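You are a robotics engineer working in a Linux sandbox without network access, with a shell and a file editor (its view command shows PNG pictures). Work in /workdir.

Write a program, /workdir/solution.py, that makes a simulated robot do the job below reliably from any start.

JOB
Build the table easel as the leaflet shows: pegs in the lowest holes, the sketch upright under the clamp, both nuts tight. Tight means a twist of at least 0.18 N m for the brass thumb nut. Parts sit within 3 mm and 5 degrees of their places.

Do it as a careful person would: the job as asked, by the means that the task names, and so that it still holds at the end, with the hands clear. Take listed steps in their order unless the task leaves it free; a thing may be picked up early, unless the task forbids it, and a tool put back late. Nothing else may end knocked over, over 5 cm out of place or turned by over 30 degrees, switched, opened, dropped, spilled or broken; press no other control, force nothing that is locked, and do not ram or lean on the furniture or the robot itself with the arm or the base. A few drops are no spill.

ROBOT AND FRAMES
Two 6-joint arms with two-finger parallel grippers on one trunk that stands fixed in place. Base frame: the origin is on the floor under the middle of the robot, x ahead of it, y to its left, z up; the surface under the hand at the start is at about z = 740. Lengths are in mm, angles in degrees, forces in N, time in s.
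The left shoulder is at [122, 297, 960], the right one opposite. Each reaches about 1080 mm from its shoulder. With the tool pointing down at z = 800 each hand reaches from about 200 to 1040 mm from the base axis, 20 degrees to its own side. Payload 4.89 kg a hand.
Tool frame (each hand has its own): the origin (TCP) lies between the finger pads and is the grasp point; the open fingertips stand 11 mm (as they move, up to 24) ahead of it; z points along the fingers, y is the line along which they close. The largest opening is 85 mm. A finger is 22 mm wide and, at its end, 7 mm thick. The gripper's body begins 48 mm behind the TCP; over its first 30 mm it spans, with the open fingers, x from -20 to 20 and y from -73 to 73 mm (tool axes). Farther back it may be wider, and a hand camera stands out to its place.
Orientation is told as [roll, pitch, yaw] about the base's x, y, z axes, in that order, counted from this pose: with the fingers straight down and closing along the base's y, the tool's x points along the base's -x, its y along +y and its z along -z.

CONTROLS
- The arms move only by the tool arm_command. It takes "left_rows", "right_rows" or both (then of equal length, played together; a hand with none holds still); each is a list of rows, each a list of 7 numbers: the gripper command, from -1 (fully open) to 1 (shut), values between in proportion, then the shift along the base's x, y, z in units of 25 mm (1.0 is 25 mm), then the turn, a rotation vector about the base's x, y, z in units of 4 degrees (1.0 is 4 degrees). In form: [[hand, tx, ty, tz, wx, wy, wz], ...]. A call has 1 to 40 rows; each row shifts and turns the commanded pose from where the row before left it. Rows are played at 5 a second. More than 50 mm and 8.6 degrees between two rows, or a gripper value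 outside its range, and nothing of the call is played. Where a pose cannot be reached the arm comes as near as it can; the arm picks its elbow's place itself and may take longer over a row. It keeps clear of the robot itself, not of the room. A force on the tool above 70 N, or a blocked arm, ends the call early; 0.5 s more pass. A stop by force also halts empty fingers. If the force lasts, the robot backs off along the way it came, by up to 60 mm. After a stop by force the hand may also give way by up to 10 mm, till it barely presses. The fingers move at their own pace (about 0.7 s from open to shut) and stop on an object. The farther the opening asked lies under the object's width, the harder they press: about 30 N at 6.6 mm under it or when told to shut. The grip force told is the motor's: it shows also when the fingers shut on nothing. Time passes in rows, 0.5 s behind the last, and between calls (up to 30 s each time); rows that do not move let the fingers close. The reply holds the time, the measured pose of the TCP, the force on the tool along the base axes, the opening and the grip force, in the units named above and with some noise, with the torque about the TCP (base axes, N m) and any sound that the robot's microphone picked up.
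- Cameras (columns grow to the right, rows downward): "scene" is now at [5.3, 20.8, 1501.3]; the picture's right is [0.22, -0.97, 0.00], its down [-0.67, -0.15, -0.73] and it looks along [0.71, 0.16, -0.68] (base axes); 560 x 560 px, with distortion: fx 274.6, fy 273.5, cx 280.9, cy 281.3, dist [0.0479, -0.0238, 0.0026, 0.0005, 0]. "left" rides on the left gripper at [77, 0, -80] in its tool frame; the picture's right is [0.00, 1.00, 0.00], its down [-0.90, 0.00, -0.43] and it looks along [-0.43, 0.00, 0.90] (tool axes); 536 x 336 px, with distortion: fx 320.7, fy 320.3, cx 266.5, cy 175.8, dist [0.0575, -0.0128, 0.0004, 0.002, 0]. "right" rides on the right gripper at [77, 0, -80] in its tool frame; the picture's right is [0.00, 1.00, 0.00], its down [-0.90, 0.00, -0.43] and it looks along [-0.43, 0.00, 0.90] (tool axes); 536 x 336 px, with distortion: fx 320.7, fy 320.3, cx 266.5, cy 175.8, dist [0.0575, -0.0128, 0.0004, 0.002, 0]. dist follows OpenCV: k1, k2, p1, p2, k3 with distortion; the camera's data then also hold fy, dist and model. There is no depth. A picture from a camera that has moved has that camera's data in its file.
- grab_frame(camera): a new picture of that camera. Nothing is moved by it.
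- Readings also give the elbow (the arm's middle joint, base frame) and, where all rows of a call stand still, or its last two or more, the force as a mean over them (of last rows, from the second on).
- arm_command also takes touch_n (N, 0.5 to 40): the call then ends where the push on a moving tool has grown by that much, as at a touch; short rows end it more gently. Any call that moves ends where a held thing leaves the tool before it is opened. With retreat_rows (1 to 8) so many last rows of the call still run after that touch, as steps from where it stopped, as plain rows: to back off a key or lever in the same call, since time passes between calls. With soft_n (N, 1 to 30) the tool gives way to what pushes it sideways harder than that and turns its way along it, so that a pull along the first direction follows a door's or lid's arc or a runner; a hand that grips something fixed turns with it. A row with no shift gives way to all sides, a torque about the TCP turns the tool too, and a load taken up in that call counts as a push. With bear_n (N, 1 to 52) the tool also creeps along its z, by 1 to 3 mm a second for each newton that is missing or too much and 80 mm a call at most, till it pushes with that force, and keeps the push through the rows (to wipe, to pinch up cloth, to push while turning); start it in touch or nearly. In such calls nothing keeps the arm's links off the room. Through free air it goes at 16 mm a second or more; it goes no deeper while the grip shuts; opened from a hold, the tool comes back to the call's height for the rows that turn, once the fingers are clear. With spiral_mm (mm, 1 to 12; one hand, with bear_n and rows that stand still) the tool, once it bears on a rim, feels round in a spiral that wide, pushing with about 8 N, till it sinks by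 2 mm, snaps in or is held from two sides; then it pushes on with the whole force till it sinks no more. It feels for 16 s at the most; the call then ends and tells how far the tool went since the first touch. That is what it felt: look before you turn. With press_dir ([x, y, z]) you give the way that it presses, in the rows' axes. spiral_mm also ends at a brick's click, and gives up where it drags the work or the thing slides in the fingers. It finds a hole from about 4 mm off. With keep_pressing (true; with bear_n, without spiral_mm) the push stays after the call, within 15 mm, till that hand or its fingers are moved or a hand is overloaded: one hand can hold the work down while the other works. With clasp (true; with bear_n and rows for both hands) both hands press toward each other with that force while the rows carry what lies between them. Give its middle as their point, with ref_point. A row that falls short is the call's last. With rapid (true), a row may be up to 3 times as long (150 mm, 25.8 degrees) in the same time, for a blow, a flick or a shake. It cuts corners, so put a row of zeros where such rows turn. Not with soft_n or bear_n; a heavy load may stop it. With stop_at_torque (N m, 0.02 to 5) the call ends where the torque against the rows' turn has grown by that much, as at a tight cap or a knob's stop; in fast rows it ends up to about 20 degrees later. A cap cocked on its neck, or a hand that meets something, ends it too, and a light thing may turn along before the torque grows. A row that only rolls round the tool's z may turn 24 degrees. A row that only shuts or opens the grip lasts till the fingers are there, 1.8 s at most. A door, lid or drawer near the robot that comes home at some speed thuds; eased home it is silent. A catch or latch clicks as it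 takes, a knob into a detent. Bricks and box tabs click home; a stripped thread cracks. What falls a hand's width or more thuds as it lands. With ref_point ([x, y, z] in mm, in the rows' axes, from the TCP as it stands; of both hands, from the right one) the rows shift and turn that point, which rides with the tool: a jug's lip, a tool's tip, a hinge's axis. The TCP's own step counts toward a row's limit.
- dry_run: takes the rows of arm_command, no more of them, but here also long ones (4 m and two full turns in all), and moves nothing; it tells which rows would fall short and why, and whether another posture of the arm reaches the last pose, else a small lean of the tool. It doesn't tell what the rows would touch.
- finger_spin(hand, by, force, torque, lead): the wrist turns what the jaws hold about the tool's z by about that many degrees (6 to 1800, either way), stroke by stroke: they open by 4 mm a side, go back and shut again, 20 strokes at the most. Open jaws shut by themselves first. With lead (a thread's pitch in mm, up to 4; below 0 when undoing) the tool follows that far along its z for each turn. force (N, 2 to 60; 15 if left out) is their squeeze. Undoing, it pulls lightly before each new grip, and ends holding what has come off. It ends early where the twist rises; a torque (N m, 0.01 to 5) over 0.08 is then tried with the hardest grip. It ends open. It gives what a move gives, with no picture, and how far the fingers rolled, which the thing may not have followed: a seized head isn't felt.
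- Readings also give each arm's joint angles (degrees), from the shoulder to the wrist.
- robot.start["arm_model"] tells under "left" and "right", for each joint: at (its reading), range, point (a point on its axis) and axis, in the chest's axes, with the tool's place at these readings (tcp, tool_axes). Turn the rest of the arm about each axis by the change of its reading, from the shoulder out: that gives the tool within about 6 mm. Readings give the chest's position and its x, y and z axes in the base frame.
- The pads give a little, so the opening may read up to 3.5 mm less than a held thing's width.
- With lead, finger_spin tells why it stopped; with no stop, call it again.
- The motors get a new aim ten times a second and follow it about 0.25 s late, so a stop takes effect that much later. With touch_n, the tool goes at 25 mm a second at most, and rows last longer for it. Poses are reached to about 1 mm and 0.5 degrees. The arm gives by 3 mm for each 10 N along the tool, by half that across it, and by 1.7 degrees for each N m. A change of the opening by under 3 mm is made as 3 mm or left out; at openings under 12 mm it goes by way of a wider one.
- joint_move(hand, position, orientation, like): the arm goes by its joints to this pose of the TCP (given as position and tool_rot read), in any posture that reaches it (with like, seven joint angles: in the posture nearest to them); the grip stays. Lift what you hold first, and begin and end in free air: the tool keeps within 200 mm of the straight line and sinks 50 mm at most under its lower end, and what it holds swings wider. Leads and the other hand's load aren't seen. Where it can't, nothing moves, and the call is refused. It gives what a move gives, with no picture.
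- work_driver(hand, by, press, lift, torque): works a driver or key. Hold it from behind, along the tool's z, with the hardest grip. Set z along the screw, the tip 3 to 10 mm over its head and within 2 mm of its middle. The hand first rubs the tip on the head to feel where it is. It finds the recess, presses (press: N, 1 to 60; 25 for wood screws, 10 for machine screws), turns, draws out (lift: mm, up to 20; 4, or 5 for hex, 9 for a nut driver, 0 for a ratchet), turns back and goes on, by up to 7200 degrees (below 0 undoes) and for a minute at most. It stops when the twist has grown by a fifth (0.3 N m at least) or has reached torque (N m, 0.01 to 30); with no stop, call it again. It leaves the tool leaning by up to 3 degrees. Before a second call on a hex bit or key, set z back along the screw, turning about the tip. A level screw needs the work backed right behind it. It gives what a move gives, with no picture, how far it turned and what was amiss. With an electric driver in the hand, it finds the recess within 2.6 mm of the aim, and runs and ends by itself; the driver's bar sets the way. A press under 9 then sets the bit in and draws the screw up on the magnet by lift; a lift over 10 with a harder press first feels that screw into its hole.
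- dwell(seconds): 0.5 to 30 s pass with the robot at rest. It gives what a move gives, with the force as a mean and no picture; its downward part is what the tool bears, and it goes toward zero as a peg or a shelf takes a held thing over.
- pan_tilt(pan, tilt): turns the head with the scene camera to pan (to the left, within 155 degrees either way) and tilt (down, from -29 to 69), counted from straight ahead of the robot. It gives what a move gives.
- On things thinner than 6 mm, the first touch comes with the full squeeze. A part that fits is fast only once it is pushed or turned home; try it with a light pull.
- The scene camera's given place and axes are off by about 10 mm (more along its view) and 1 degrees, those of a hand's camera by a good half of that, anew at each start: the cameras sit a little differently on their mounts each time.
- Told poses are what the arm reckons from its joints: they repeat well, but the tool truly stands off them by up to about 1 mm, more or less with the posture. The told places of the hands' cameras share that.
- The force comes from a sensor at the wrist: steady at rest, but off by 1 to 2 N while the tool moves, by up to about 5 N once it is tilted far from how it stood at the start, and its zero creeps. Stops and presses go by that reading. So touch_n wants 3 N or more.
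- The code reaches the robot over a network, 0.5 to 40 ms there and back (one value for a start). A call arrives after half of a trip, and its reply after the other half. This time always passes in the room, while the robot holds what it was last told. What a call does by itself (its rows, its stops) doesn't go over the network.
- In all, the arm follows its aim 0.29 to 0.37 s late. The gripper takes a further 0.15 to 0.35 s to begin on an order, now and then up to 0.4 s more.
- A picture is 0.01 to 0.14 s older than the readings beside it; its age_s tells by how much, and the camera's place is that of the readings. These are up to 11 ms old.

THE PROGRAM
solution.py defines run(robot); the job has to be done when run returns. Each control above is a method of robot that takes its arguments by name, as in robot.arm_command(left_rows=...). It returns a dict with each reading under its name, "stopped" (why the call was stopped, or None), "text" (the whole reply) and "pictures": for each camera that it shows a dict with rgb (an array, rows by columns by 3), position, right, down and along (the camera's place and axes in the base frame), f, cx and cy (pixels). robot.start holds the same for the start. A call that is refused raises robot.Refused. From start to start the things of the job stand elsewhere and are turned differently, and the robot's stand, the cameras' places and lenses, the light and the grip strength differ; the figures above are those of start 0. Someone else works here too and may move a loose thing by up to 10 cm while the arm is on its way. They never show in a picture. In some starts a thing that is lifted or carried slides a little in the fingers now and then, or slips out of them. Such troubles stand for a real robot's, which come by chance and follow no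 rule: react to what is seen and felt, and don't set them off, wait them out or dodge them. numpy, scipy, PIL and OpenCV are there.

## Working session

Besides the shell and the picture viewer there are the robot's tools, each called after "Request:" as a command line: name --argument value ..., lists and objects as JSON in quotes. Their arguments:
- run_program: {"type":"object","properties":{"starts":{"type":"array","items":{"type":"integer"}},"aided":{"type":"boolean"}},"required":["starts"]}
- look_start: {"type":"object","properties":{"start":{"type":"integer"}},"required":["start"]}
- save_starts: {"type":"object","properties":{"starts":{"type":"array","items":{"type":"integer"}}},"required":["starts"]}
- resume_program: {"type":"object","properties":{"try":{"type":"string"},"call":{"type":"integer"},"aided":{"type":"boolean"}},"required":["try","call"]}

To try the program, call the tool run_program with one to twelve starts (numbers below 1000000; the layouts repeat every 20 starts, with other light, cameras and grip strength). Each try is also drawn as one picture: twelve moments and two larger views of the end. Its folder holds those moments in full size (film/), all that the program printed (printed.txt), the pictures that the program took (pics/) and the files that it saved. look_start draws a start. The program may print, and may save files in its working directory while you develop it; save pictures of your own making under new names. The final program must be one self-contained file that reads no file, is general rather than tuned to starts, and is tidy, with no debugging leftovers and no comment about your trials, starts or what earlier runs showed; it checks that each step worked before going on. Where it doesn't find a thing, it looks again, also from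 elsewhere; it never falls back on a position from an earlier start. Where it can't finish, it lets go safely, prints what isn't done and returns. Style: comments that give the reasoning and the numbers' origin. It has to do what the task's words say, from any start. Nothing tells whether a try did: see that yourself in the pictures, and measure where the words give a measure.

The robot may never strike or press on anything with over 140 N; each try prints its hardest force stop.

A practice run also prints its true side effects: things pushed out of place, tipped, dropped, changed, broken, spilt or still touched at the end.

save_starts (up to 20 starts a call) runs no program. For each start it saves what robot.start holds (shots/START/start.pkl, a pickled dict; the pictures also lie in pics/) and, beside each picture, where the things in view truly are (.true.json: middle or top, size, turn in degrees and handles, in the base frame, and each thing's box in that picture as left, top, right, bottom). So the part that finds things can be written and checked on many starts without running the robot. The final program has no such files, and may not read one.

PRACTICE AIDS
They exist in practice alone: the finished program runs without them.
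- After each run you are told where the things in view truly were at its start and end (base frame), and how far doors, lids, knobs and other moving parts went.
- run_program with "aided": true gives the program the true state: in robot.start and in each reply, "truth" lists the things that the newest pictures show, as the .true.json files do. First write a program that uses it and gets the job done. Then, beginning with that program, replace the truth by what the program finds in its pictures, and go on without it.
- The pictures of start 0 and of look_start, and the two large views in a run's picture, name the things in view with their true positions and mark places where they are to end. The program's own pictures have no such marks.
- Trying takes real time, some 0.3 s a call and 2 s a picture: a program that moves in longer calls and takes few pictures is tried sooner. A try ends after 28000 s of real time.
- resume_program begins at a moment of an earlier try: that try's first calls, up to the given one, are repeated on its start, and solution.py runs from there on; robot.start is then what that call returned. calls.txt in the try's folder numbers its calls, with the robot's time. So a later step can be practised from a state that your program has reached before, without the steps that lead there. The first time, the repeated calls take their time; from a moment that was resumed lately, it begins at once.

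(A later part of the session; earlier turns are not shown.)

```bash
cd /workdir/dev; cat x_dev.py; cut -c1-220 ../runs/081_start227/log.txt | head -70; cat z_two.py; cat t_st.py vw.py
```

```text
import pickle,os,time,base64
np.set_printoptions(precision=2,suppress=True,linewidth=200)
DEV={'n':0,'W':None,'shots':True}
def log(*a):
    W=DEV['W']; t=max(x.reply['time_s'] for x in W.arms) if W else 0
    print('%6.1f'%t,*[('%.2f'%x if isinstance(x,float) else x) for x in a],flush=True,file=DEV.setdefault('file',None) or DEV.update(file=open('log.txt','w')) or DEV['file'])
def heard(a):
    if DEV['W'] and extra(a): log('   #',a.side,extra(a),a.force,a.width)
def shot(name,v,things,screens=(),s=2):
    if not DEV['shots']: return
    v=copy.copy(v); v.load=[]
    im=cv2.resize(v.rgb[:,:,::-1],None,fx=s,fy=s,interpolation=cv2.INTER_CUBIC)
    for th in things:
        t=Trace(v,th.shape,inv(v.pose)@th.pose,[*screens,*[b for o in things if o is not th for b in o.solids()]]).search(2.5); m=t.match(np.zeros(len(t.uv)),1)[0]
        for p,mm in zip(t.uv,m): cv2.circle(im,tuple((((p+.5)*s-.5)*16).round().astype(int)),14,(0,255,0) if abs(mm)<.7 else (255,0,0) if abs(mm)<2 else (0,0,255),-1,cv2.LINE_AA,4)
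    DEV['n']+=1; cv2.imwrite('s%03d_%s.jpg'%(DEV['n'],name),im,[cv2.IMWRITE_JPEG_QUALITY,88])
def keep(v):
    W=DEV['W']; DEV['v']=DEV.get('v',0)+1
    if DEV['shots']:
        pickle.dump(dict(rgb=v.rgb,f=v.f[0],fy=v.f[1],cx=v.c[0],cy=v.c[1],dist=v.dist,tool=v.tool,width=v.width,side=v.arm.side,mount=v.arm.mount,teal=v.arm.teal,table=W.table,top=W.top,time=v.arm.reply['time_s'],
            things=[(t.kind,t.pose,t.place,t.held) for t in W.things if t.kind in SHAPES]),open('v%03d.pkl'%DEV['v'],'wb'))
    return v
def extra(a): return [l.split('; the commanded')[0].replace('the force on the tool changed by as much as was asked','TOUCH') for l in a.reply['text'].split('\n') if not l.startswith(('left_','right_','left joints','right joints','chest','head','time_s'))] or ''
def checkpoint(W,step):
    st=dict(doubted=W.doubted,block_x=W.block_x,step=step,table=W.table,top=W.top,things=[(t.kind,t.pose,t.place) for t in W.things],arms=[(a.mount,a.teal,a.opening,a.aim) for a in W.arms],time=max(x.reply['time_s'] for x in W.arms))
    pickle.dump(st,open('state_%02d.pkl'%(step+100*DEV.setdefault(step,0)),'wb')); log('== checkpoint',step+100*DEV[step]); DEV[step]+=1
def restore(W,st):
    W.table,W.top=st['table'],st['top']; W.things=[]
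    for k,p,pl in st['things']:
        p=twist(untwist(p)); t=Thing(k,p); t.place=pl; W.things.append(t)
        if k=='base': W.base=t
    for a,(m,te,o,aim) in zip(W.arms,st['arms']): a.mount,a.teal,a.opening,a.aim=(m,te,o,aim) if gap(aim,a.pose)[0]<8 else (m,te,a.width,a.pose)
    W.doubted=st.get('doubted',{k for k in COUNTS if W.missing(k)}); W.block_x=st.get('block_x',next((t.pose[:3,0] for t in W.loose('block')),None))
    return st['step']
 994.1   arrived 1.28 0.29
 994.1   result nut [ 0.97  1.88 -1.18  0.05  0.23  0.  ] 0.33 1 [0.33, 0.29, 0.24]
1005.2   result nut [ 1.81  2.04 -2.26  0.08  0.08  0.  ] 0.34 5 [0.34, 0.31, 0.23]
1005.2 TROUBLE no nut is in sight 
1008.7   arrived 0.73 0.22
1025.5   arrived 0.87 0.22
1039.1   found easel 0.76 [604.56 -49.6  739.25]
1039.1   found leaflet 0.55 [881.25 240.3  739.25] -84
1039.1   found block 0.92 [ 573.56 -287.86  739.25] 88
1039.1   seat nut 0.12 0.0
1039.1   seat nut 0.18 0.0
1039.1   seat washer 0.41 0.0
1039.1   seat washer 0.27 0.0
1039.1   seat peg 0.25 0.08503401
1039.1   seat peg 0.27 0.068027206
1039.1   found cup 0.83 [ 469.88 -335.62  739.25] 0
1059.1   hunt nut 0.68 [ 639.15 -237.37  746.75] 5
1059.1     close 0.79 [ 638.79 -237.59  752.85] tilt 141.45
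1059.1 == checkpoint 15
1059.1 take nut right merit -10.0 cost 10.0 opening 48
1069.0   arrived 1.75 0.34
1069.0 sight nut [-0.39 -0.15  0.2   0.    0.   -0.58] 0.89
1072.1   down [-0.45 -0.26 -0.48  0.13  0.12  0.14] [ 0.6  1.1 -0.1] None 
1073.9   shut [-0.35 -0.26 -0.49  0.13  0.02  0.12] 26.40 45.10 [0.6  0.91 0.  ]
1077.7   arrived 0.30 0.45
1077.7   in hand [ 0.56  0.2   0.02 -0.    0.    0.  ] 0.77
1077.7   loose [0.47 0.11 0.  ] 0.79 0.78
1080.4    # right ['stopped in row 10 (right hand): TOUCH'] [-2.   2.7 -1.8] 26.40
1080.4   set down [0.19 0.4  9.52] [-2.4  2.6 -0.3] stopped in row 10 (right hand): the force on the tool changed by as much as was asked; the commanded pose now lies on the row's line, as far along as the tool got
1081.8 TROUBLE the nut met something on the way down 
1084.1   arrived 0.76 0.42
1084.1   in hand [ 0.51  0.06  0.01 -0.    0.    0.  ] 0.86
1090.9    # right ['stopped in row 32 (right hand): TOUCH'] [ 0.2  0.4 -0.6] 26.40
1090.9   set down [ 0.42 -0.47 -0.21] [0.2 0.8 0.5] stopped in row 32 (right hand): the force on the tool changed by as much as was asked; the commanded pose now lies on the row's line, as far along as the tool got
1097.1   arrived 0.78 0.24
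1113.2   arrived 1.17 0.51
1125.6   found easel 0.73 [604.94 -49.52 739.25]
1125.6   found leaflet 0.55 [880.54 245.62 739.25] -84
1125.6   found block 0.90 [ 573.43 -287.72  739.25] 88
1125.6   seat nut 0.14 0.0
1125.6   seat nut 0.23 0.0
1125.6   seat washer 0.41 0.0
1125.6   seat washer 0.33 0.0
1125.6   seat peg 0.34 0.10204082
1125.6   seat peg 0.35 0.10204082
1125.6   found cup 0.79 [ 469.42 -334.89  739.25] 0
1145.2   hunt nut 0.66 [ 638.96 -237.15  746.75] 5
1145.2     close 0.76 [ 638.44 -238.23  752.56] tilt 140.82
1145.2 == checkpoint 115
1145.2 take nut right merit -14.0 cost 10.0 opening 48
1155.8   arrived 1.69 0.14
1155.8 sight nut [ 0.11 -0.28  0.19  0.   -0.   -0.49] 0.84
1158.7   down [-0.44  0.5  -0.41  0.14  0.04  0.15] [ 0.1  1.1 -0.3] None 
1160.5   shut [-0.45  0.41 -0.52  0.14 -0.06  0.14] 26.00 44.90 [ 0.2   1.22 -0.13]
1164.3   arrived 0.89 0.39
1164.3   in hand [ 0.24  0.21 -0.01  0.    0.    0.  ] 0.77
1164.3   loose [ 0.56 -0.37  0.  ] 0.81 0.80
1166.9    # right ['stopped in row 9 (right hand): TOUCH'] [-1.9  2.4 -2.1] 26.00
1166.9   set down [ 0.93  0.41 10.8 ] [-1.7  2.4 -1.6] stopped in row 9 (right hand): the force on the tool changed by as much as was asked; the commanded pose now lies on the row's line, as far along as the tool got
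1168.3 TROUBLE the nut met something on the way down 
1170.5   arrived 0.46 0.64
1170.5   in hand [ 0.19  0.03 -0.02 -0.    0.    0.  ] 0.82
1177.6    # right ['stopped in row 32 (right hand): TOUCH'] [ 0.5  0.6 -0.7] 26.00
1177.6   set down [-0.13  0.34  0.03] [0.5 0.9 0. ] stopped in row 32 (right hand): the force on the tool changed by as much as was asked; the commanded pose now lies on the row's line, as far along as the tool got
1183.8   arrived 0.99 0.37
1200.8   arrived 0.94 0.30
1214.6   found easel 0.74 [604.74 -49.77 739.25]
1214.6   found leaflet 0.52 [880.71 241.54 739.25] -84
1214.6   found block 0.91 [ 573.01 -288.31  739.25] 88
1214.6   seat nut 0.11 0.0
# experiments in the middle of tries of a final build
def easel_state(job,x,y,z,yaw,n):
    job.base=Thing('base',shift(x,y,z)@rz(yaw)); job.base.place=shift(); job.things=[job.base]; job.table=z
    for kind,place in STEPS[:n]:
        t=Thing(kind,job.base.pose@place); t.place=EASEL@inv(FEET)@place if kind=='upright' else place; t.pose=job.base.pose@t.place; job.things.append(t)
def recal(job):
    with job.minding([Thing('unknown',shift(1130,0,740),plain_shape((640,1600,275)))]):
        for arm in job.arms: arm.opening=arm.width
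        for arm in job.arms[::-1]:
            arm.mount=CAMERA
            views=job.close_ups(arm,apply(job.base.pose,(0,0,30)),1.1)
            tints=np.vstack([v.tints()[~v.blind&(v.rgb[...,0]<250)] for v in views])
            arm.teal=np.median(tints[tints[:,0]<np.percentile(tints[:,0],15)+0.1],0)
            for _ in range(2):
                pose,edges=calibrate(arm,views,job.base.pose,job.solids([job.base]))
                log('cal',arm.side,len(views),edges,untwist(inv(CAMERA)@arm.mount),pose[:3,3])
                job.move_easel(pose@inv(job.base.pose))
    job.table=job.base.pose[2,3]
def run(robot):
    job=Job(robot); DEV['W']=job
    def tr(cam,w): log('truth',[(t['name'],t['centre'],t['tilt'],t['yaw']) for t in robot.grab_frame(camera=cam).get('truth',[]) if w in t['name'] or 'block' in t['name']])
    if robot.start['time_s']>900:
        easel_state(job,605,-50,740,-90,11); recal(job); job.doubted={'nut','peg'}; job.block_x=rz(-93)[:3,0]
        checkpoint(job,15)
        for r in (2,3,4): log('survey',r,'from view',DEV['v']+1); job.survey(r); tr('right','nut'); tr('scene','nut')
        checkpoint(job,15)
        return
    a=job.arms[0]; easel_state(job,614.82,119.26,739.62,-70.47,8)
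    a.mount=CAMERA@twist([0.84,-0.74,-8.26,-0.39,-0.16,0.75]); a.opening=0
    grip=[x for x in grips('washer') if x.cost==2][0]; place=STEPS[8][1]
    way=max(likenesses('washer'),key=lambda w:-gap(shift(),turn(rotvec_of(inv(job.base.pose@place@w@grip.tool)@a.pose)))[1])
    t=Thing('washer',shift()); job.things.append(t); a.load=t; a.gripped=t.held=inv(grip.tool); a.hold=Hold(0,a,grip,43,place@way,shift())
    fitting=FITTINGS['washer']; goal=job.base.pose@place@way
    log('station is off by',(inv(job.base.pose@place)@a.pose)[:3,3]-(inv(job.base.pose@place)@job.station(goal,grip.tool,fitting,fitting.looks[0]))[:3,3])
    real=job.travel; job.travel=lambda *x:None
    goal=job.approach(a,place@way); job.travel=real
    log('goal',goal[:3,3]); tr('left','washer')
    for dx,dy in ((0,-2),(0,2),(2,0),(-2,0)):
        job.move_easel(job.base.pose@shift(dx,dy)@inv(job.base.pose))
        for p in job.built(): p.pose=job.base.pose@p.place
        a.line(moved(a.aim,(0,0,15)))
        goal=job.approach(a,place@way); log('goal',goal[:3,3])
    job.insert(a,goal,fitting); a.look(); tr('left','washer')
from offline import *
g=load('x_dev.py'); globals().update(g); g['log']=lambda *a:print(*[('%.2f'%x if isinstance(x,float) else x) for x in a]); g['extra']=lambda a:''
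def state(run,n):
    W=Job(FakeRobot(0)); DEV['W']=W; restore(W,pickle.load(open(f'/workdir/runs/{run}/state_{n:02d}.pkl','rb')))
    for a in W.arms: a.pose=a.aim=a.rest
    return W
# offline access to the views kept by a dev run
import pickle,glob,offline
g=offline.load('x_dev.py'); globals().update({k:v for k,v in g.items() if not k.startswith('__')})
g['log']=lambda *a:print(*[('%.2f'%x if isinstance(x,float) else x) for x in a]); g['extra']=lambda a:''
def load(run,n):
    d=pickle.load(open(glob.glob(f'/workdir/runs/{run}*/v{n:03d}.pkl')[0] if isinstance(n,int) else n,'rb'))
    W=Job(offline.FakeRobot(0)); a=W.arms[d['side']=='right']; DEV['W']=W
    a.mount,a.teal,a.pose,a.aim,a.width,a.opening=d['mount'],d['teal'],d['tool'],d['tool'],d['width'],d['width']
    W.table,W.top=d['table'],d['top']
    for k,p,pl,h in d['things']:
        t=Thing(k,p); t.place,t.held=pl,h; W.things.append(t)
        if k=='base': W.base=t
        if h is not None: a.load=t
    W.solids()
    return W,a,View(d,a)
def zoom(v,things,at,half=45,s=7,screens=()):
    c=v.project(at)[0].round().astype(int); x0,y0=np.clip(c-half,0,v.size-2*half)
    im=cv2.resize(np.ascontiguousarray(v.rgb[y0:y0+2*half,x0:x0+2*half,::-1]),None,fx=s,fy=s,interpolation=cv2.INTER_CUBIC)
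    for th in things:
        t=Trace(v,th.shape,inv(v.pose)@th.pose,[*screens,*[b for o in things if o is not th for b in o.solids()]]).search(2.5); m=t.match(np.zeros(len(t.uv)),1)[0]
        for p,mm in zip(t.uv,m): cv2.circle(im,tuple((((p-[x0,y0]+.5)*s-.5)*16).round().astype(int)),26,(0,255,0) if abs(mm)<.7 else (255,0,0) if abs(mm)<2 else (0,0,255),-1,cv2.LINE_AA,4)
    return im
```

```bash
cd /workdir/dev; cat > t_227b.py <<'E'
from t_st import *
W=state('081_start227',15)
print([(t.kind,t.pose[:3,3].round()) for t in W.loose() ],[ (t.kind,t.pose[:3,3].round()) for t in W.things if t.kind in('block','holder','leaflet')])
def take(thing,hold): print('take',hold.arm.side,hold.grip.cost)
def set_down(arm,spot): print('spot',spot[:3,3],spot[:3,2]); return True
W.take,W.set_down=take,set_down
among,hold,thing=W.best_way(*STEPS[11])
print(W.relay(thing,among))
W.things.append(Thing('holder',shift(709,-315,W.table)@rz(-109)))
print(W.things[-1].footprint())
print(W.relay(thing,among))
E
python3 t_227b.py; grep -i holder ../runs/081_start227/log.txt | cut -c1-1500 | tail -1
```

```text
[('cup', array([ 470., -336.,  739.])), ('nut', array([ 645., -238.,  760.]))] [('leaflet', array([881., 240., 739.])), ('block', array([ 574., -288.,  739.]))]
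take right 10
spot [ 670.   -270.    751.58] [-1.  0.  0.]
True
((709.0, -315.0), (120.00004577636719, 70.00003814697266), 71.00000762939453)
take right 10
spot [ 600.   -430.    751.58] [0. 1. 0.]
True
```

```bash
cd /workdir/dev; cat > e53.py <<'E'
from ed import *
f='p8_hands.py'
sub(f,'''        self.tried = []         # the tool's poses in all grips so far; one that comes up again has failed
''','''        self.tried = []         # the tool's poses in all grips so far; one that comes up again has failed
        self.barred = []        # patches of the table where something unseen was in a load's way
''')
sub(f,'''for t in self.things if t is not thing] + list(keep_off)''','''for t in self.things if t is not thing] + list(keep_off) + self.barred''')
sub(f,'''        if arm.pose[2, 3] > target[2, 3] + early:
            arm.back_out()
''','''        if arm.pose[2, 3] > target[2, 3] + early:
            self.barred.append(Thing(thing.kind, spot).footprint(20))
            arm.back_out()
''')
E
python3 e53.py; python3 build.py resume=079_start227:15; grep -n "def footprint" -A8 p*.py
```

```text
resume at call [['532', '1020.8', 's', 'arm_command'], ['533', '1020.8', 's', 'grab_frame']] 1020.8
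2489 lines
p6_room.py:32:    def footprint(self, border=0):
p6_room.py-33-        centre, size, angle = cv2.minAreaRect(self.outline()[:, :2].astype(np.float32))
p6_room.py-34-        return centre, (size[0] + 2 * border, size[1] + 2 * border), angle
p6_room.py-35-
p6_room.py-36-
p6_room.py-37-class Obstacles:
p6_room.py-38-    """Boxes, balls and the table top, for measuring how near an arm comes to them."""
p6_room.py-39-
p6_room.py-40-    def __init__(self, solids, balls, table):
```

Request:
resume_program --try "075_start227" --call 512 --aided true

```text
start 227: the program ran to its end; ended at 1325 s after 204 calls; force stops 0; side effects: none; picture: runs/082_start227/film.png
truly, at the start (base frame, mm): easel base middle [677.0, -16.0, 770.0], turned -66.0 degrees; canvas ledge middle [650.0, 279.0, 749.0], turned -86.0 degrees; sketched canvas middle [709.0, -315.0, 811.0], turned -109.0 degrees; canvas clamp middle [726.0, 270.0, 749.0], turned -90.0 degrees; top rail middle [802.0, 309.0, 746.0], turned -73.0 degrees; steel water cup middle [470.0, -336.0, 765.0], turned 32.0 degrees; easel upright middle [497.0, 214.0, 748.0], turned 9.0 degrees; ledge peg middle [833.0, -71.0, 764.0], turned 4.0 degrees; brass washer middle [553.0, -217.0, 769.0], turned -93.0 degrees; easel upright middle [581.0, 326.0, 748.0], turned -4.0 degrees; ledge peg middle [866.0, -226.0, 764.0], turned -84.0 degrees; brass washer middle [550.0, -272.0, 769.0], turned -93.0 degrees; brass thumb nut middle [543.0, -347.0, 767.0], turned -93.0 degrees; brass thumb nut middle [599.0, -349.0, 767.0], turned -93.0 degrees; canvas holder middle [709.0, -315.0, 755.0], turned -109.0 degrees; small parts block middle [574.0, -288.0, 754.0], turned -93.0 degrees
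truly, at the end (base frame, mm): easel base middle [605.0, -50.0, 770.0], turned -90.0 degrees; canvas ledge middle [634.0, -50.0, 845.0], turned -90.0 degrees; sketched canvas middle [639.0, -50.0, 912.0], turned -89.0 degrees; canvas clamp middle [659.0, -50.0, 976.0], turned -89.0 degrees; top rail middle [674.0, -50.0, 998.0], turned -89.0 degrees; steel water cup middle [470.0, -336.0, 765.0], turned 32.0 degrees; easel upright middle [652.0, -110.0, 888.0], turned -90.0 degrees; ledge peg middle [624.0, 10.0, 831.0], turned -89.0 degrees; easel upright middle [651.0, 10.0, 888.0], turned -90.0 degrees; ledge peg middle [624.0, -110.0, 831.0], turned 85.0 degrees; brass washer middle [676.0, -110.0, 1005.0], turned 26.0 degrees; brass thumb nut middle [641.0, -238.0, 747.0], turned 163.0 degrees; brass thumb nut middle [674.0, 10.0, 1014.0], turned 122.0 degrees
While fitting the nut: no nut is in sight.
While fitting the nut: the nut met something on the way down.
While fitting the nut: no hand can bring a nut to its place.
While fitting the nut: no hand can bring a nut to its place.
While fitting the nut: no hand can bring a nut to its place.
While fitting the nut: no hand can bring a nut to its place.
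Not done: fitting the nut; fitting the cup; checking the canvas.
```

```bash
cd /workdir/dev; grep -v "seat \|found" ../runs/082_start227/log.txt | cut -c1-200 | sed -n 1,70p; ls ../runs/082_start227/*.jpg ../runs/082_start227/state*; grep -o "'brass thumb nut', [^)]*)" ../runs/082_start227/log.txt
```

```text
 994.1   arrived 1.24 0.30
 994.1   result nut [ 0.8   1.58 -0.94 -0.03  0.19  0.  ] 0.32 1 [0.32, 0.34, 0.23]
1005.0   result nut [ 1.75  1.57 -2.23 -0.07  0.03 -0.  ] 0.35 5 [0.35, 0.3, 0.22]
1005.0 TROUBLE no nut is in sight 
1008.6   arrived 0.24 0.14
1025.5   arrived 1.12 0.22
1059.2   hunt nut 0.68 [ 639.1  -237.63  746.75] 5
1059.2     close 0.78 [ 638.84 -237.61  752.87] tilt 141.12
1059.2 == checkpoint 15
1059.2 take nut right merit -10.0 cost 10.0 opening 48
1069.4   arrived 1.03 0.17
1069.4 sight nut [-0.14 -0.01  0.24  0.   -0.   -0.21] 0.85
1072.2   down [ 0.14  0.94 -0.18 -0.04 -0.04 -0.07] [-0.1  0.2 -0.1] None 
1074.0   shut [ 0.24  0.94 -0.19 -0.04 -0.04 -0.07] 26.00 44.70 [-0.03  0.08  0.07]
1077.8   arrived 0.66 0.25
1077.8   in hand [-0.57  0.03 -0.03 -0.   -0.    0.02] 0.75
1077.8   loose [-0.01 -0.64  0.  ] 0.77 0.76
1080.5    # right ['stopped in row 10 (right hand): TOUCH'] [-1.9  2.2 -1.9] 26.00
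1080.5   set down [-0.31  0.73  9.68] [-3.1  3.  -0.5] stopped in row 10 (right hand): the force on the tool changed by as much as was asked; the commanded pose now lies on the row's line, as far alon
1081.9 TROUBLE the nut met something on the way down 
1084.2   arrived 0.42 0.19
1084.2   in hand [-0.52  0.12 -0.04 -0.   -0.    0.01] 0.88
1091.2    # right ['stopped in row 32 (right hand): TOUCH'] [ 0.2  0.2 -0.4] 26.00
1091.2   set down [ 0.51 -0.23  0.09] [ 0.2  0.8 -0.2] stopped in row 32 (right hand): the force on the tool changed by as much as was asked; the commanded pose now lies on the row's line, as far alon
1097.4   arrived 0.94 0.57
1113.3   arrived 2.45 0.24
1145.7   hunt nut 0.71 [ 640.78 -237.76  746.75] 5
1145.7     close 0.81 [ 640.61 -237.82  747.15] tilt 180.00
1145.7 == checkpoint 115
1145.7 TROUBLE no hand can bring a nut to its place 
1152.9   arrived 1.41 0.55
1169.7   arrived 1.36 0.10
1203.9   hunt nut 0.79 [ 640.65 -237.85  746.75] 5
1203.9     close 0.84 [ 640.48 -237.85  747.27] tilt 180.00
1203.9 == checkpoint 215
1203.9 TROUBLE no hand can bring a nut to its place 
1211.0   arrived 1.24 0.14
1227.8   arrived 1.50 0.22
1261.4   hunt nut 0.84 [ 641.09 -237.7   746.75] 5
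1261.4     close 0.85 [ 640.6  -237.63  747.19] tilt 180.00
1261.4 == checkpoint 315
1261.4 TROUBLE no hand can bring a nut to its place 
1268.6   arrived 2.21 0.24
1284.3   arrived 1.03 0.20
1317.3   hunt nut 0.73 [ 640.59 -237.58  746.75] 5
1317.3     close 0.82 [ 640.37 -237.82  747.34] tilt 180.00
1317.3 == checkpoint 415
1317.3 TROUBLE no hand can bring a nut to its place 
1324.5   arrived 1.80 0.14
1324.5 TRUTH [('easel base', [605.0, -50.0, 770.0], -90.0, 0), ('canvas ledge', [634.0, -50.0, 845.0], -90.0, 10), ('sketched canvas', [639.0, -50.0, 912.0], -89.0, 10), ('canvas clamp', [659.0, -50.0
../runs/082_start227/s001_done_nut.jpg
../runs/082_start227/s002_done_nut.jpg
../runs/082_start227/s003_done_nut.jpg
../runs/082_start227/s004_done_nut.jpg
../runs/082_start227/s005_done_nut.jpg
../runs/082_start227/s006_trouble.jpg
../runs/082_start227/s007_hunt_nut.jpg
../runs/082_start227/s008_sight_nut.jpg
../runs/082_start227/s009_trouble.jpg
../runs/082_start227/s010_hunt_nut.jpg
../runs/082_start227/s011_trouble.jpg
../runs/082_start227/s012_hunt_nut.jpg
../runs/082_start227/s013_trouble.jpg
../runs/082_start227/s014_hunt_nut.jpg
../runs/082_start227/s015_trouble.jpg
../runs/082_start227/s016_hunt_nut.jpg
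../runs/082_start227/s017_trouble.jpg
../runs/082_start227/state_115.pkl
../runs/082_start227/state_15.pkl
../runs/082_start227/state_215.pkl
../runs/082_start227/state_315.pkl
../runs/082_start227/state_415.pkl
'brass thumb nut', [641.0, -238.0, 747.0], 163.0, 180)
'brass thumb nut', [674.0, 10.0, 1014.0], 122.0, 11)
```

```bash
cd /workdir/dev; cat > t_227c.py <<'E'
from t_st import *
W=state('082_start227',115)
def take(thing,hold): print('take',hold.arm.side,hold.grip.cost)
def set_down(arm,spot): print('spot',spot[:3,3],spot[:3,2]); return True
W.take,W.set_down=take,set_down
among,hold,thing=W.best_way(*STEPS[11])
blk=W.loose('block')[0]
print(apply(inv(blk.pose),thing.middle()), apply(inv(W.base.pose),thing.middle()), blk.footprint(), W.base.footprint())
print(len(W.holds(thing,thing.pose)))
rows=[]
for arm in W.arms:
    ob=W.obstacles(arm,[thing],[W.other(arm).rest])
    for i,gp in enumerate(grips('nut')):
        T=thing.pose@gp.entry
        if T[2,2]<-.4:
            rows.append((W.room_along(arm,[T],ob,gp.width,close=True),W.room_along(arm,[moved(T,(0,0,d)) for d in (0,25,55)],ob,gp.width+9,close=True),arm.side,i//12,T[:3,2].round(2),T[:3,1].round(2)))
for r in sorted(rows,key=lambda r:-r[1])[:12]: print(r)
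E
python3 t_227c.py; cat p6_room.py | sed -n 1,150p; cat t_mc5.py
```

```text
[-52.95  64.93   7.9 ] [188.23  34.65   7.9 ] ((573.4932861328125, -287.9674072265625), (200.0, 100.00003051757812), 87.57311248779297) ((604.9390869140625, -49.77118682861328), (160.00001525878906, 240.00001525878906), 0.3095347583293915)
0
(np.float64(2.0207397604576727), np.float64(3.37260317174605), 'right', 4, array([-0.71,  0.  , -0.71]), array([0., 1., 0.]))
(np.float64(-10.69671832665108), np.float64(-12.645853779313619), 'left', 4, array([ 0.71, -0.  , -0.71]), array([-0., -1., -0.]))
(np.float64(-10.69671832665108), np.float64(-12.645853779313619), 'left', 5, array([ 0.71, -0.  , -0.71]), array([0., 1., 0.]))
(np.float64(-10.69671832665108), np.float64(-12.645853779313619), 'right', 5, array([ 0.71, -0.  , -0.71]), array([0., 1., 0.]))
(np.float64(-14.0), np.float64(-14.0), 'right', 4, array([-0.61, -0.35, -0.71]), array([-0.5 ,  0.87, -0.  ]))
(np.float64(-14.0), np.float64(-14.0), 'right', 4, array([-0.61,  0.35, -0.71]), array([0.5 , 0.87, 0.  ]))
(np.float64(-14.0), np.float64(-14.0), 'right', 5, array([-0.61,  0.35, -0.71]), array([-0.5 , -0.87, -0.  ]))
(np.float64(-14.0), np.float64(-14.0), 'right', 5, array([-0.61, -0.35, -0.71]), array([ 0.5 , -0.87,  0.  ]))
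(np.float64(-16.53195421474129), np.float64(-26.73753447996478), 'left', 4, array([ 0.61, -0.35, -0.71]), array([-0.5 , -0.87, -0.  ]))
(np.float64(-16.53195421474129), np.float64(-26.73753447996478), 'left', 5, array([ 0.61, -0.35, -0.71]), array([0.5 , 0.87, 0.  ]))
(np.float64(-16.53195421474129), np.float64(-26.73753447996478), 'right', 4, array([ 0.61, -0.35, -0.71]), array([-0.5 , -0.87, -0.  ]))
(np.float64(-16.53195421474129), np.float64(-26.73753447996478), 'right', 5, array([ 0.61, -0.35, -0.71]), array([0.5 , 0.87, 0.  ]))


# ---------------------------------------------------------------------------
# What stands where, and ways for an arm between those things.
# ---------------------------------------------------------------------------
class Thing:
    def __init__(self, kind, pose, shape=None):
        self.kind, self.pose = kind, pose
        self.shape = shape or SHAPES[kind]
        self.held = None        # its pose in the tool frame while it is carried
        self.place = None       # its pose in the base's frame once it is built in
        self.turned = 0         # of a nut: how far it is screwed on, in degrees

    def solids(self):
        return placed(self.shape, self.pose)

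    def hull(self):
        """Points on its solids' edges, in its own frame, at most 15 mm apart."""
        points = []
        for pose, half in self.shape.solids:
            grid = [np.linspace(-h, h, 2 + int(h / 7.5)) for h in half]
            cloud = np.array(list(itertools.product(*grid)))
            points.append(apply(pose, cloud[(np.abs(cloud) > half - 1e-6).sum(1) >= 2]))
        return np.vstack(points)

    def outline(self):
        return np.vstack([corners(*solid) for solid in self.solids()])

    def middle(self):
        return (self.outline().min(0) + self.outline().max(0)) / 2

    def footprint(self, border=0):
        centre, size, angle = cv2.minAreaRect(self.outline()[:, :2].astype(np.float32))
        return centre, (size[0] + 2 * border, size[1] + 2 * border), angle


class Obstacles:
    """Boxes, balls and the table top, for measuring how near an arm comes to them."""

    def __init__(self, solids, balls, table):
        solids = solids + [(shift(0, 0, table - 100), np.array([2000.0, 2000.0, 100.0]))]
        back = np.array([inv(pose) for pose, _ in solids])
        self.axes, self.origins = back[:, :3, :3].reshape(-1, 3).T, back[:, :3, 3].ravel()
        self.half = np.ravel([half for _, half in solids])
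        self.balls = np.reshape(balls, (-1, 4))

    def gaps(self, balls):
        out = (np.abs(balls[:, :3] @ self.axes + self.origins) - self.half).reshape(len(balls), -1, 3)
        to_boxes = np.sqrt((np.maximum(out, 0) ** 2).sum(2).min(1))
        to_balls = (cdist(balls[:, :3], self.balls[:, :3]) - self.balls[:, 3]).min(1, initial=np.inf)
        return np.minimum(to_boxes, to_balls) - balls[:, 3]


def detour(arm, start, goal, free):
    """The poses of a winding way, or None. From both ends, trees of free steps of the joints
    grow towards random postures and towards each other, until they meet."""
    ends = [arm.posture(T)[0] for T in (start, goal)]
    trees, chance = [[[q]] for q in ends], np.random.default_rng(0)
    levers = np.array([16, 16, 10, 5, 5, 5])    # the most that a degree of each joint moves the hand, in mm

    def grow(tree, target):
        way = min(tree, key=lambda way: np.abs(way[-1] - target) @ levers)
        for q in np.linspace(way[-1], target, 2 + int(np.abs(way[-1] - target) @ levers / 32)):
            if not free(arm.tool_at(q)):
                break
            way = way + [q]
            tree.append(way)
        return way

    for first in (0, 1) * 200:
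        one = grow(trees[first], chance.uniform(np.min(ends, 0) - 40, np.max(ends, 0) + 40))
        two = grow(trees[1 - first], one[-1])
        if np.allclose(one[-1], two[-1]):
            return [arm.tool_at(q) for q in (two + one[::-1] if first else one + two[::-1])] + [goal]
    return None


class Room:
    def __init__(self, robot):
        self.arms = [Arm(robot, "left"), Arm(robot, "right")]
        self.table = 740.0      # as the task tells it, until the cameras have measured it
        self.top = None         # the table top's outline
        self.things = []

    def other(self, arm):
        return self.arms[arm is self.arms[0]]

    def solids(self, but=()):
        """The boxes of all things; those in a hand are first moved to where it is now."""
        for arm in self.arms:
            if arm.load:
                arm.load.pose = arm.pose @ arm.load.held
        return [s for t in self.things if t not in but for s in t.solids()]

    def obstacles(self, arm, but=(), other_at=None):
        """All that is in an arm's way, with the other arm where it is, or at the given poses."""
        other, balls = self.other(arm), []
        for pose in other_at or [other.pose]:
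            posture = other.posture(pose)
            if posture:     # with 6 mm for the doubt in the arms' model
                balls += [b + [0, 0, 0, 6] for b in other.balls(pose, other.width, posture[1]) if b[3] > 7.5]
        return Obstacles(self.solids([arm.load, *but]), balls, self.table)

    def clearances(self, arm, poses, obstacles, width=None, load=None, close=False):
        """Yields the clearance at each pose; -inf where the arm cannot follow.
        load: points that ride along, in the tool frame. close: the fingertips are meant to
        come near and their place is well known, so their clearance counts four times."""
        last = None
        for T in poses:
            posture = arm.posture(T)
            # Grips are planned 2 degrees farther from the stops than ways, which must still
            # reach them when the load sits a little off. A jump of 60 degrees between
            # neighbouring poses means a way across a stop.
            if posture is None or not arm.allows(posture[0], 3 if close else 1) \
                    or (last is not None and np.abs(posture[0] - last).max() > 60):
                yield -np.inf
                return
            last = posture[0]
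            # Empty fingers take up to 1.5 s, or 300 mm of the way, to come to a new opening.
            settled = arm.load is None and np.linalg.norm((T - arm.aim)[:3, 3]) > 300
            balls = arm.balls(T, max(arm.opening, 0 if settled else arm.width) if width is None else width, posture[1])
            if load is not None:
                balls = np.vstack([balls, np.c_[apply(T, load), np.zeros(len(load))]])
            yield (obstacles.gaps(balls) * np.where(close & (balls[:, 3] < 9), 4, 1)).min()

    def room_along(self, *way, enough=-np.inf, **options):
        """The least of the clearances, or the first that is not enough."""
        least = np.inf
        for room in self.clearances(*way, **options):
            least = min(least, room)
            if least < enough:
                break
        return least

    def route(self, arm, goal, start=None):
        """Poses that lead to the goal clear of everything: straight if that is free, else
        lifted, else by way of the open air in front of the arm's shoulder, else by a detour."""
        start = arm.aim if start is None else start
        obstacles = self.obstacles(arm)
        load = None if arm.load is None else apply(arm.load.held, arm.load.hull())
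        ends = [self.room_along(arm, [T], obstacles, load=load) for T in (start, goal)]
        if ends[1] <= 0:
            return None
        if ends[0] == -np.inf:      # screwing or backing off may leave a joint at its stop
            nearby = (moved(start @ rz(roll), (-back, 0, 0)) for back in (0, 12, 25, 40) for roll in (0, -8, 8))
            clear = next((T for T in nearby if self.room_along(arm, [T], obstacles, load=load) > 0), None)
            poses = None if clear is None else self.route(arm, goal, clear)
            return poses and between(start, clear) + poses

        def raised(T):
# t_mc5.py KINDS N : small parts that lean against the side of the block or the base
import sys
A=sys.argv[1:]; exec(open('t_mc.py').read().replace("__name__=='__main__'","0"))
def setup3(kind,seed):
    W,th,k,_,_=setup(kind,seed,False); rng=np.random.default_rng(seed+2000)
    others=[t for t in W.things if t is not th]; blk=W.loose('block')[0]
    ob=Obstacles([s for t in others for s in t.solids()],[],0)
    pts=np.vstack([s[:3] for s in np.array(th.shape.samples).reshape(-1,13)])
    if kind=='peg': pts=np.vstack([pts]+[pts[np.abs(pts[:,2]-47.7)<.1]-[0,0,d] for d in range(3,31,3)])
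    while 1:
        T,hx,hy=(blk.pose,100,50) if rng.random()<.6 else (W.base.pose,120,80)
        q=rng.integers(4); hx,hy=(hx,hy) if q%2==0 else (hy,hx); wall=T@rz(90*q)@shift(hx,rng.uniform(-hy+8,hy-8))
        a=rng.uniform(25,75)
        R=(ry(a)@[shift(),FLIP][rng.integers(2)]) if kind!='peg' else ry(-a)@[shift(),FLIP][rng.integers(2)]
        p=apply(R,pts); p0=p[:,2].min(); P=wall@shift(-p[p[:,2]-p0<20,0].min(),0,-p0)@R
        q=apply(P,pts)+wall[:3,0]*1.5
        if ob.gaps(np.c_[q,np.zeros(len(q))]).min()<=0 or inset(W.top,q[:,:2][::20]).min()<5: continue
        th.pose=P; return W,th
if A[0]=='227':
    W=Sim(FakeRobot(0)) if 'Sim' in globals() else None
else:
  for kind in A[0].split(','):
    bad=0; N=int(A[1]); t0=time.time()
    for seed in range(N):
        W,th=setup3(kind,seed); rel=apply(inv(W.base.pose),th.middle()); nh=len(W.holds(th,th.pose)); tilt=np.degrees(np.arccos(th.pose[2,2]))
        try: W.build(*STEPS[STATE[kind]-3]); print('  ok',kind,seed,'tilt %.0f'%tilt,rel.round(),nh,W.note[:70],flush=True)
        except Trouble as e: bad+=1; print(' ',kind,seed,'tilt %.0f'%tilt,'rel',rel.round(),'holds',nh,W.note[:50],str(e)[:14],flush=True)
    print(kind,'failed',bad,'of',N,'%.0fs'%(time.time()-t0),flush=True)
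```

View /workdir/runs/082_start227/s010_hunt_nut.jpg

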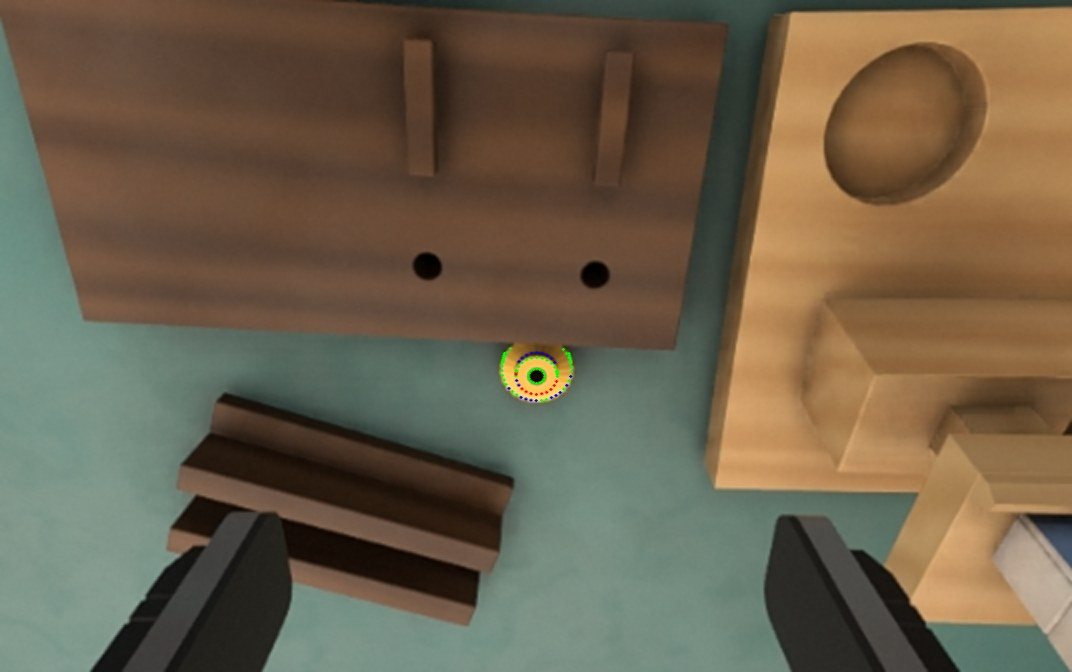

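```bash
cd /workdir/dev; cat t_mc.py; head -3 t_mc2.py t_mc3.py t_mc4.py; cat t_mc4.py | sed -n 3,40p; grep -n '"nut"\|"washer"' p2_shapes.py p3_parts.py p7_sight.py; grep -n "def hand_balls" -A28 p5_arm.py; nproc
```

```text
# t_mc.py KIND N [touch] : can a fallen part be brought home? (kinematics only)
import sys
ARGS=sys.argv[1:]; sys.argv=sys.argv[:1]
exec(open('t_plan.py').read())
import glob
STATE=dict(upright=4,peg=6,ledge=7,clamp=9,rail=10,washer=12,nut=14,cup=15)
runs=sorted(glob.glob('/workdir/runs/044_start*')+glob.glob('/workdir/runs/042_start*'))
def setup(kind,seed,touch):
    global W
    rng=np.random.default_rng(seed)
    while 1:
        f=f'{rng.choice(runs)}/state_{STATE[kind]:02d}.pkl'
        if os.path.exists(f): break
    r=FakeRobot(0); r.rows=0; r.w=0; W=Sim(r); W.note=''; DEV['W']=W; restore(W,pickle.load(open(f,'rb')))
    for a in W.arms: a.pose=a.aim=a.rest
    th=W.loose(kind)[0]; rests=LOOKS[kind][2]; k=int(rng.integers(len(rests))); k=len(rests)-1 if kind in('peg','cup') else k%{'rail':2}.get(kind,4)
    under=figure(kind,rests[k])[0]; others=[t for t in W.things if t is not th]
    ob=Obstacles([s for t in others for s in t.solids()],[],0); hull=th.hull()
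    def gapat(P):
        pts=apply(P,hull); return ob.gaps(np.c_[pts,np.zeros(len(pts))]).min()-(1.5 if kind in('nut','cup') else .5)
    while 1:
        c=W.base.pose[:2,3]*.5+th.middle()[:2]*.5; xy=c+rng.normal(0,130,2); yaw=rng.uniform(0,360)
        P=shift(*xy,W.table)@rz(yaw)@under
        if inset(W.top,Thing(kind,P).outline()[:,:2]).min()<5 or gapat(P)<=0: continue
        if touch:
            d=rz(yaw)[:3,1]*rng.choice([-1,1]) if kind in ROUND and abs(rests[k][2,2])<.5 else rz(rng.uniform(0,360))[:3,0]
            for i in range(150):
                if gapat(moved(P,d))<=0: break
                P=moved(P,d)
            else: continue
        break
    W.doubted={kind}; th.pose=P; near=min(others,key=lambda t:Obstacles(t.solids(),[],0).gaps(np.c_[apply(P,hull),np.zeros(len(hull))]).min())
    return W,th,k,near.kind,gapat(P)
if __name__=='__main__':
  for kind in ARGS[0].split(','):
    bad=0; N=int(ARGS[1]); t0=time.time()
    for seed in range(N):
        W,th,k,near,gp=setup(kind,seed,'touch' in ARGS); at=th.middle(); rel=apply(inv(W.base.pose),at); nh=len(W.holds(th,th.pose))
        try: W.build(*STEPS[STATE[kind]-3])
        except Trouble as e: bad+=1; print(' ',kind,seed,'rest',k,at[:2].round(),'rel',rel[:2].round(),near,'%.0f'%gp,'holds',nh,W.note[:60],str(e)[:22],flush=True)
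    print(kind,'failed',bad,'of',N,'%.0fs'%(time.time()-t0),flush=True)
==> t_mc2.py <==
import sys
A=sys.argv[1:]; exec(open('t_mc.py').read().replace("__name__=='__main__'","0"))
for seed in map(int,A[1:]):

==> t_mc3.py <==
import sys
A=sys.argv[1:]; exec(open('t_mc.py').read().replace("__name__=='__main__'","0"))
for seed in map(int,A[1:]):

==> t_mc4.py <==
# t_mc4.py KINDS N : boards that come to rest on or against the base's plate or the block
import sys
A=sys.argv[1:]; exec(open('t_mc.py').read().replace("__name__=='__main__'","0"))
A=sys.argv[1:]; exec(open('t_mc.py').read().replace("__name__=='__main__'","0"))
from scipy.optimize import minimize
def setup2(kind,seed):
    W,th,k,_,_=setup(kind,seed,False); rng=np.random.default_rng(seed+1000)
    others=[t for t in W.things if t is not th]; blk=W.loose('block')[0]
    tops=[(W.base.pose,120,80,19.8),(blk.pose,100,50,20)]
    pts=np.vstack([apply(p,np.array([c for c in itertools.product(*[np.linspace(-h,h,2+int(h/1.5)) for h in half])])) for p,half in th.shape.solids]); com=pts.mean(0)
    ob=Obstacles([s for t in others for s in t.solids()],[],0)
    rests=LOOKS[kind][2][:4 if kind!='rail' else 2]
    while 1:
        k=int(rng.integers(len(rests))); T,hx,hy,_=tops[int(rng.random()<.2)]
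        xy=apply(T,(rng.uniform(-hx-40,hx+40),rng.uniform(-hy-30,hy+30),0))[:2]
        R=rz(heading(T[:3,0])+(rng.normal(0,15)+180*rng.integers(2) if rng.random()<.6 else rng.uniform(0,360)))@rests[k]
        def pose(x):
            P=shift(*xy,0)@turn([*x,0])@R@shift(*-com); q=apply(P,pts); g=np.zeros(len(q))
            for B,a,b,h in tops:
                l=apply(inv(B),q); g=np.maximum(g,np.clip(np.minimum(a-abs(l[:,0]),b-abs(l[:,1]))*50,0,h))
            return moved(P,(0,0,(W.table+g-q[:,2]).max()))
        x=minimize(lambda x:apply(pose(x),com)[2],[0,0],method='Nelder-Mead',options=dict(initial_simplex=[[0,0],[4,0],[0,4]],xatol=.2,fatol=.02)).x
        P=pose(x); q=apply(moved(P,(0,0,2)),pts)
        if ob.gaps(np.c_[q,np.zeros(len(q))]).min()<=0 or np.hypot(*x)>40 or inset(W.top,q[:,:2][::50]).min()<5: continue
        if apply(P,com)[2]<W.table+figure(kind,rests[k])[0][2,3]+apply(rests[k],com)[2]+2: continue
        th.pose=P; return W,th,k,np.hypot(*x)
if __name__=='__main__':
  for kind in A[0].split(','):
    bad=0; N=int(A[1]); t0=time.time()
    for seed in range(N):
        W,th,k,tilt=setup2(kind,seed); at=th.middle(); rel=apply(inv(W.base.pose),at); nh=len(W.holds(th,th.pose)); ax=(inv(W.base.pose)@th.pose)[:3,2 if kind=='upright' else 0]
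        try: W.build(*STEPS[STATE[kind]-3])
        except Trouble as e: bad+=1; print(' ',kind,seed,'rest',k,'tilt %.0f'%tilt,'rel',rel.round(),'yaw',round(heading(ax))%180,'holds',nh,W.note[:50],str(e)[:14],flush=True)
    print(kind,'failed',bad,'of',N,'%.0fs'%(time.time()-t0),flush=True)
p3_parts.py:22:ROUND = ("peg", "washer", "nut", "cup")
p3_parts.py:24:    "nut": [shift(60, -28, 20), shift(60, 28, 20)],
p3_parts.py:25:    "washer": [shift(-70, -24, 28), shift(-15, -24, 28)],
p3_parts.py:141:    s.solids += [(seat @ shift(0, 0, -4), np.array([4.0, 18.0, 4.0])) for seat in SEATS["washer"]]
p3_parts.py:159:    "washer": turned_shape((0, 2, 21, 21), bore=6.4),
p3_parts.py:160:    "nut": turned_shape((0, 4, 15, 15), (5, 15, 25.8, 25), bore=5.9),
p7_sight.py:25:    "nut": (BRASS, [20, 0], [shift(), FLIP, ry(90)]),
p7_sight.py:26:    "washer": (BRASS, [28, 20, 0], [shift()]),
p7_sight.py:123:                     for a in ((30, 60) if kind == "washer" else (30, 60, 120, 150))]
42:def hand_balls(width):
43-    """The gripper as balls (x, y, z, radius) in the tool frame."""
44-    tip, y = tip_reach(width), width / 2
45-    balls = [(0, 0, -68, 22), (0, 0, -108, 40), (0, 0, -140, 42), (0, 0, -185, 42),   # body and flange
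46-             (-42, 0, -88, 17), (-42, 0, -106, 17), (55, 0, -100, 10), (81, 0, -89, 20)]  # boxes, camera
47-    for side in (-1, 1):
48-        balls += [(x, side * (y + 3.5), tip - back, 3.5) for x in (-7.5, 0, 7.5) for back in (3.5, 12, 22)]
49-        balls += [(0, side * (y + 8), tip - 14, 7), (0, side * (y + 8), tip - 26, 8), (0, side * 25, -68, 21)]
50-        for x in (-7, 7):
51-            balls += [(x, side * (y + 14), tip - 46, 12), (x, side * (38 + 0.28 * width), -50 - 0.1 * width, 12),
52-                      (x, side * (46 + 0.17 * width), -66 - 0.12 * width, 12)]
53-    return np.array(balls)
54-
55-
56-def between(A, B, step=25.0, angle=7.0, spin=0):
57-    """Poses from A (left out) to B: the TCP goes straight, the tool's axis swings the short
58-    way, and the tool rolls about that axis, by spin whole turns more than it must."""
59-    tilt = swing(A[:3, 2], B[:3, 2])
60-    roll = heading((inv(turn(tilt) @ A) @ B)[:3, 0]) + 360 * spin
61-    n = max(1, int(np.ceil(max(gap(A, B)[0] / step, np.linalg.norm([*tilt, roll]) / angle))))
62-    poses = []
63-    for t in np.arange(1, n + 1) / n:
64-        T = turn(tilt * t) @ A @ rz(roll * t)
65-        T[:3, 3] = (1 - t) * A[:3, 3] + t * B[:3, 3]
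66-        poses.append(T)
67-    return poses
68-
69-
70-def angle_about(axis, a, b):
2
```

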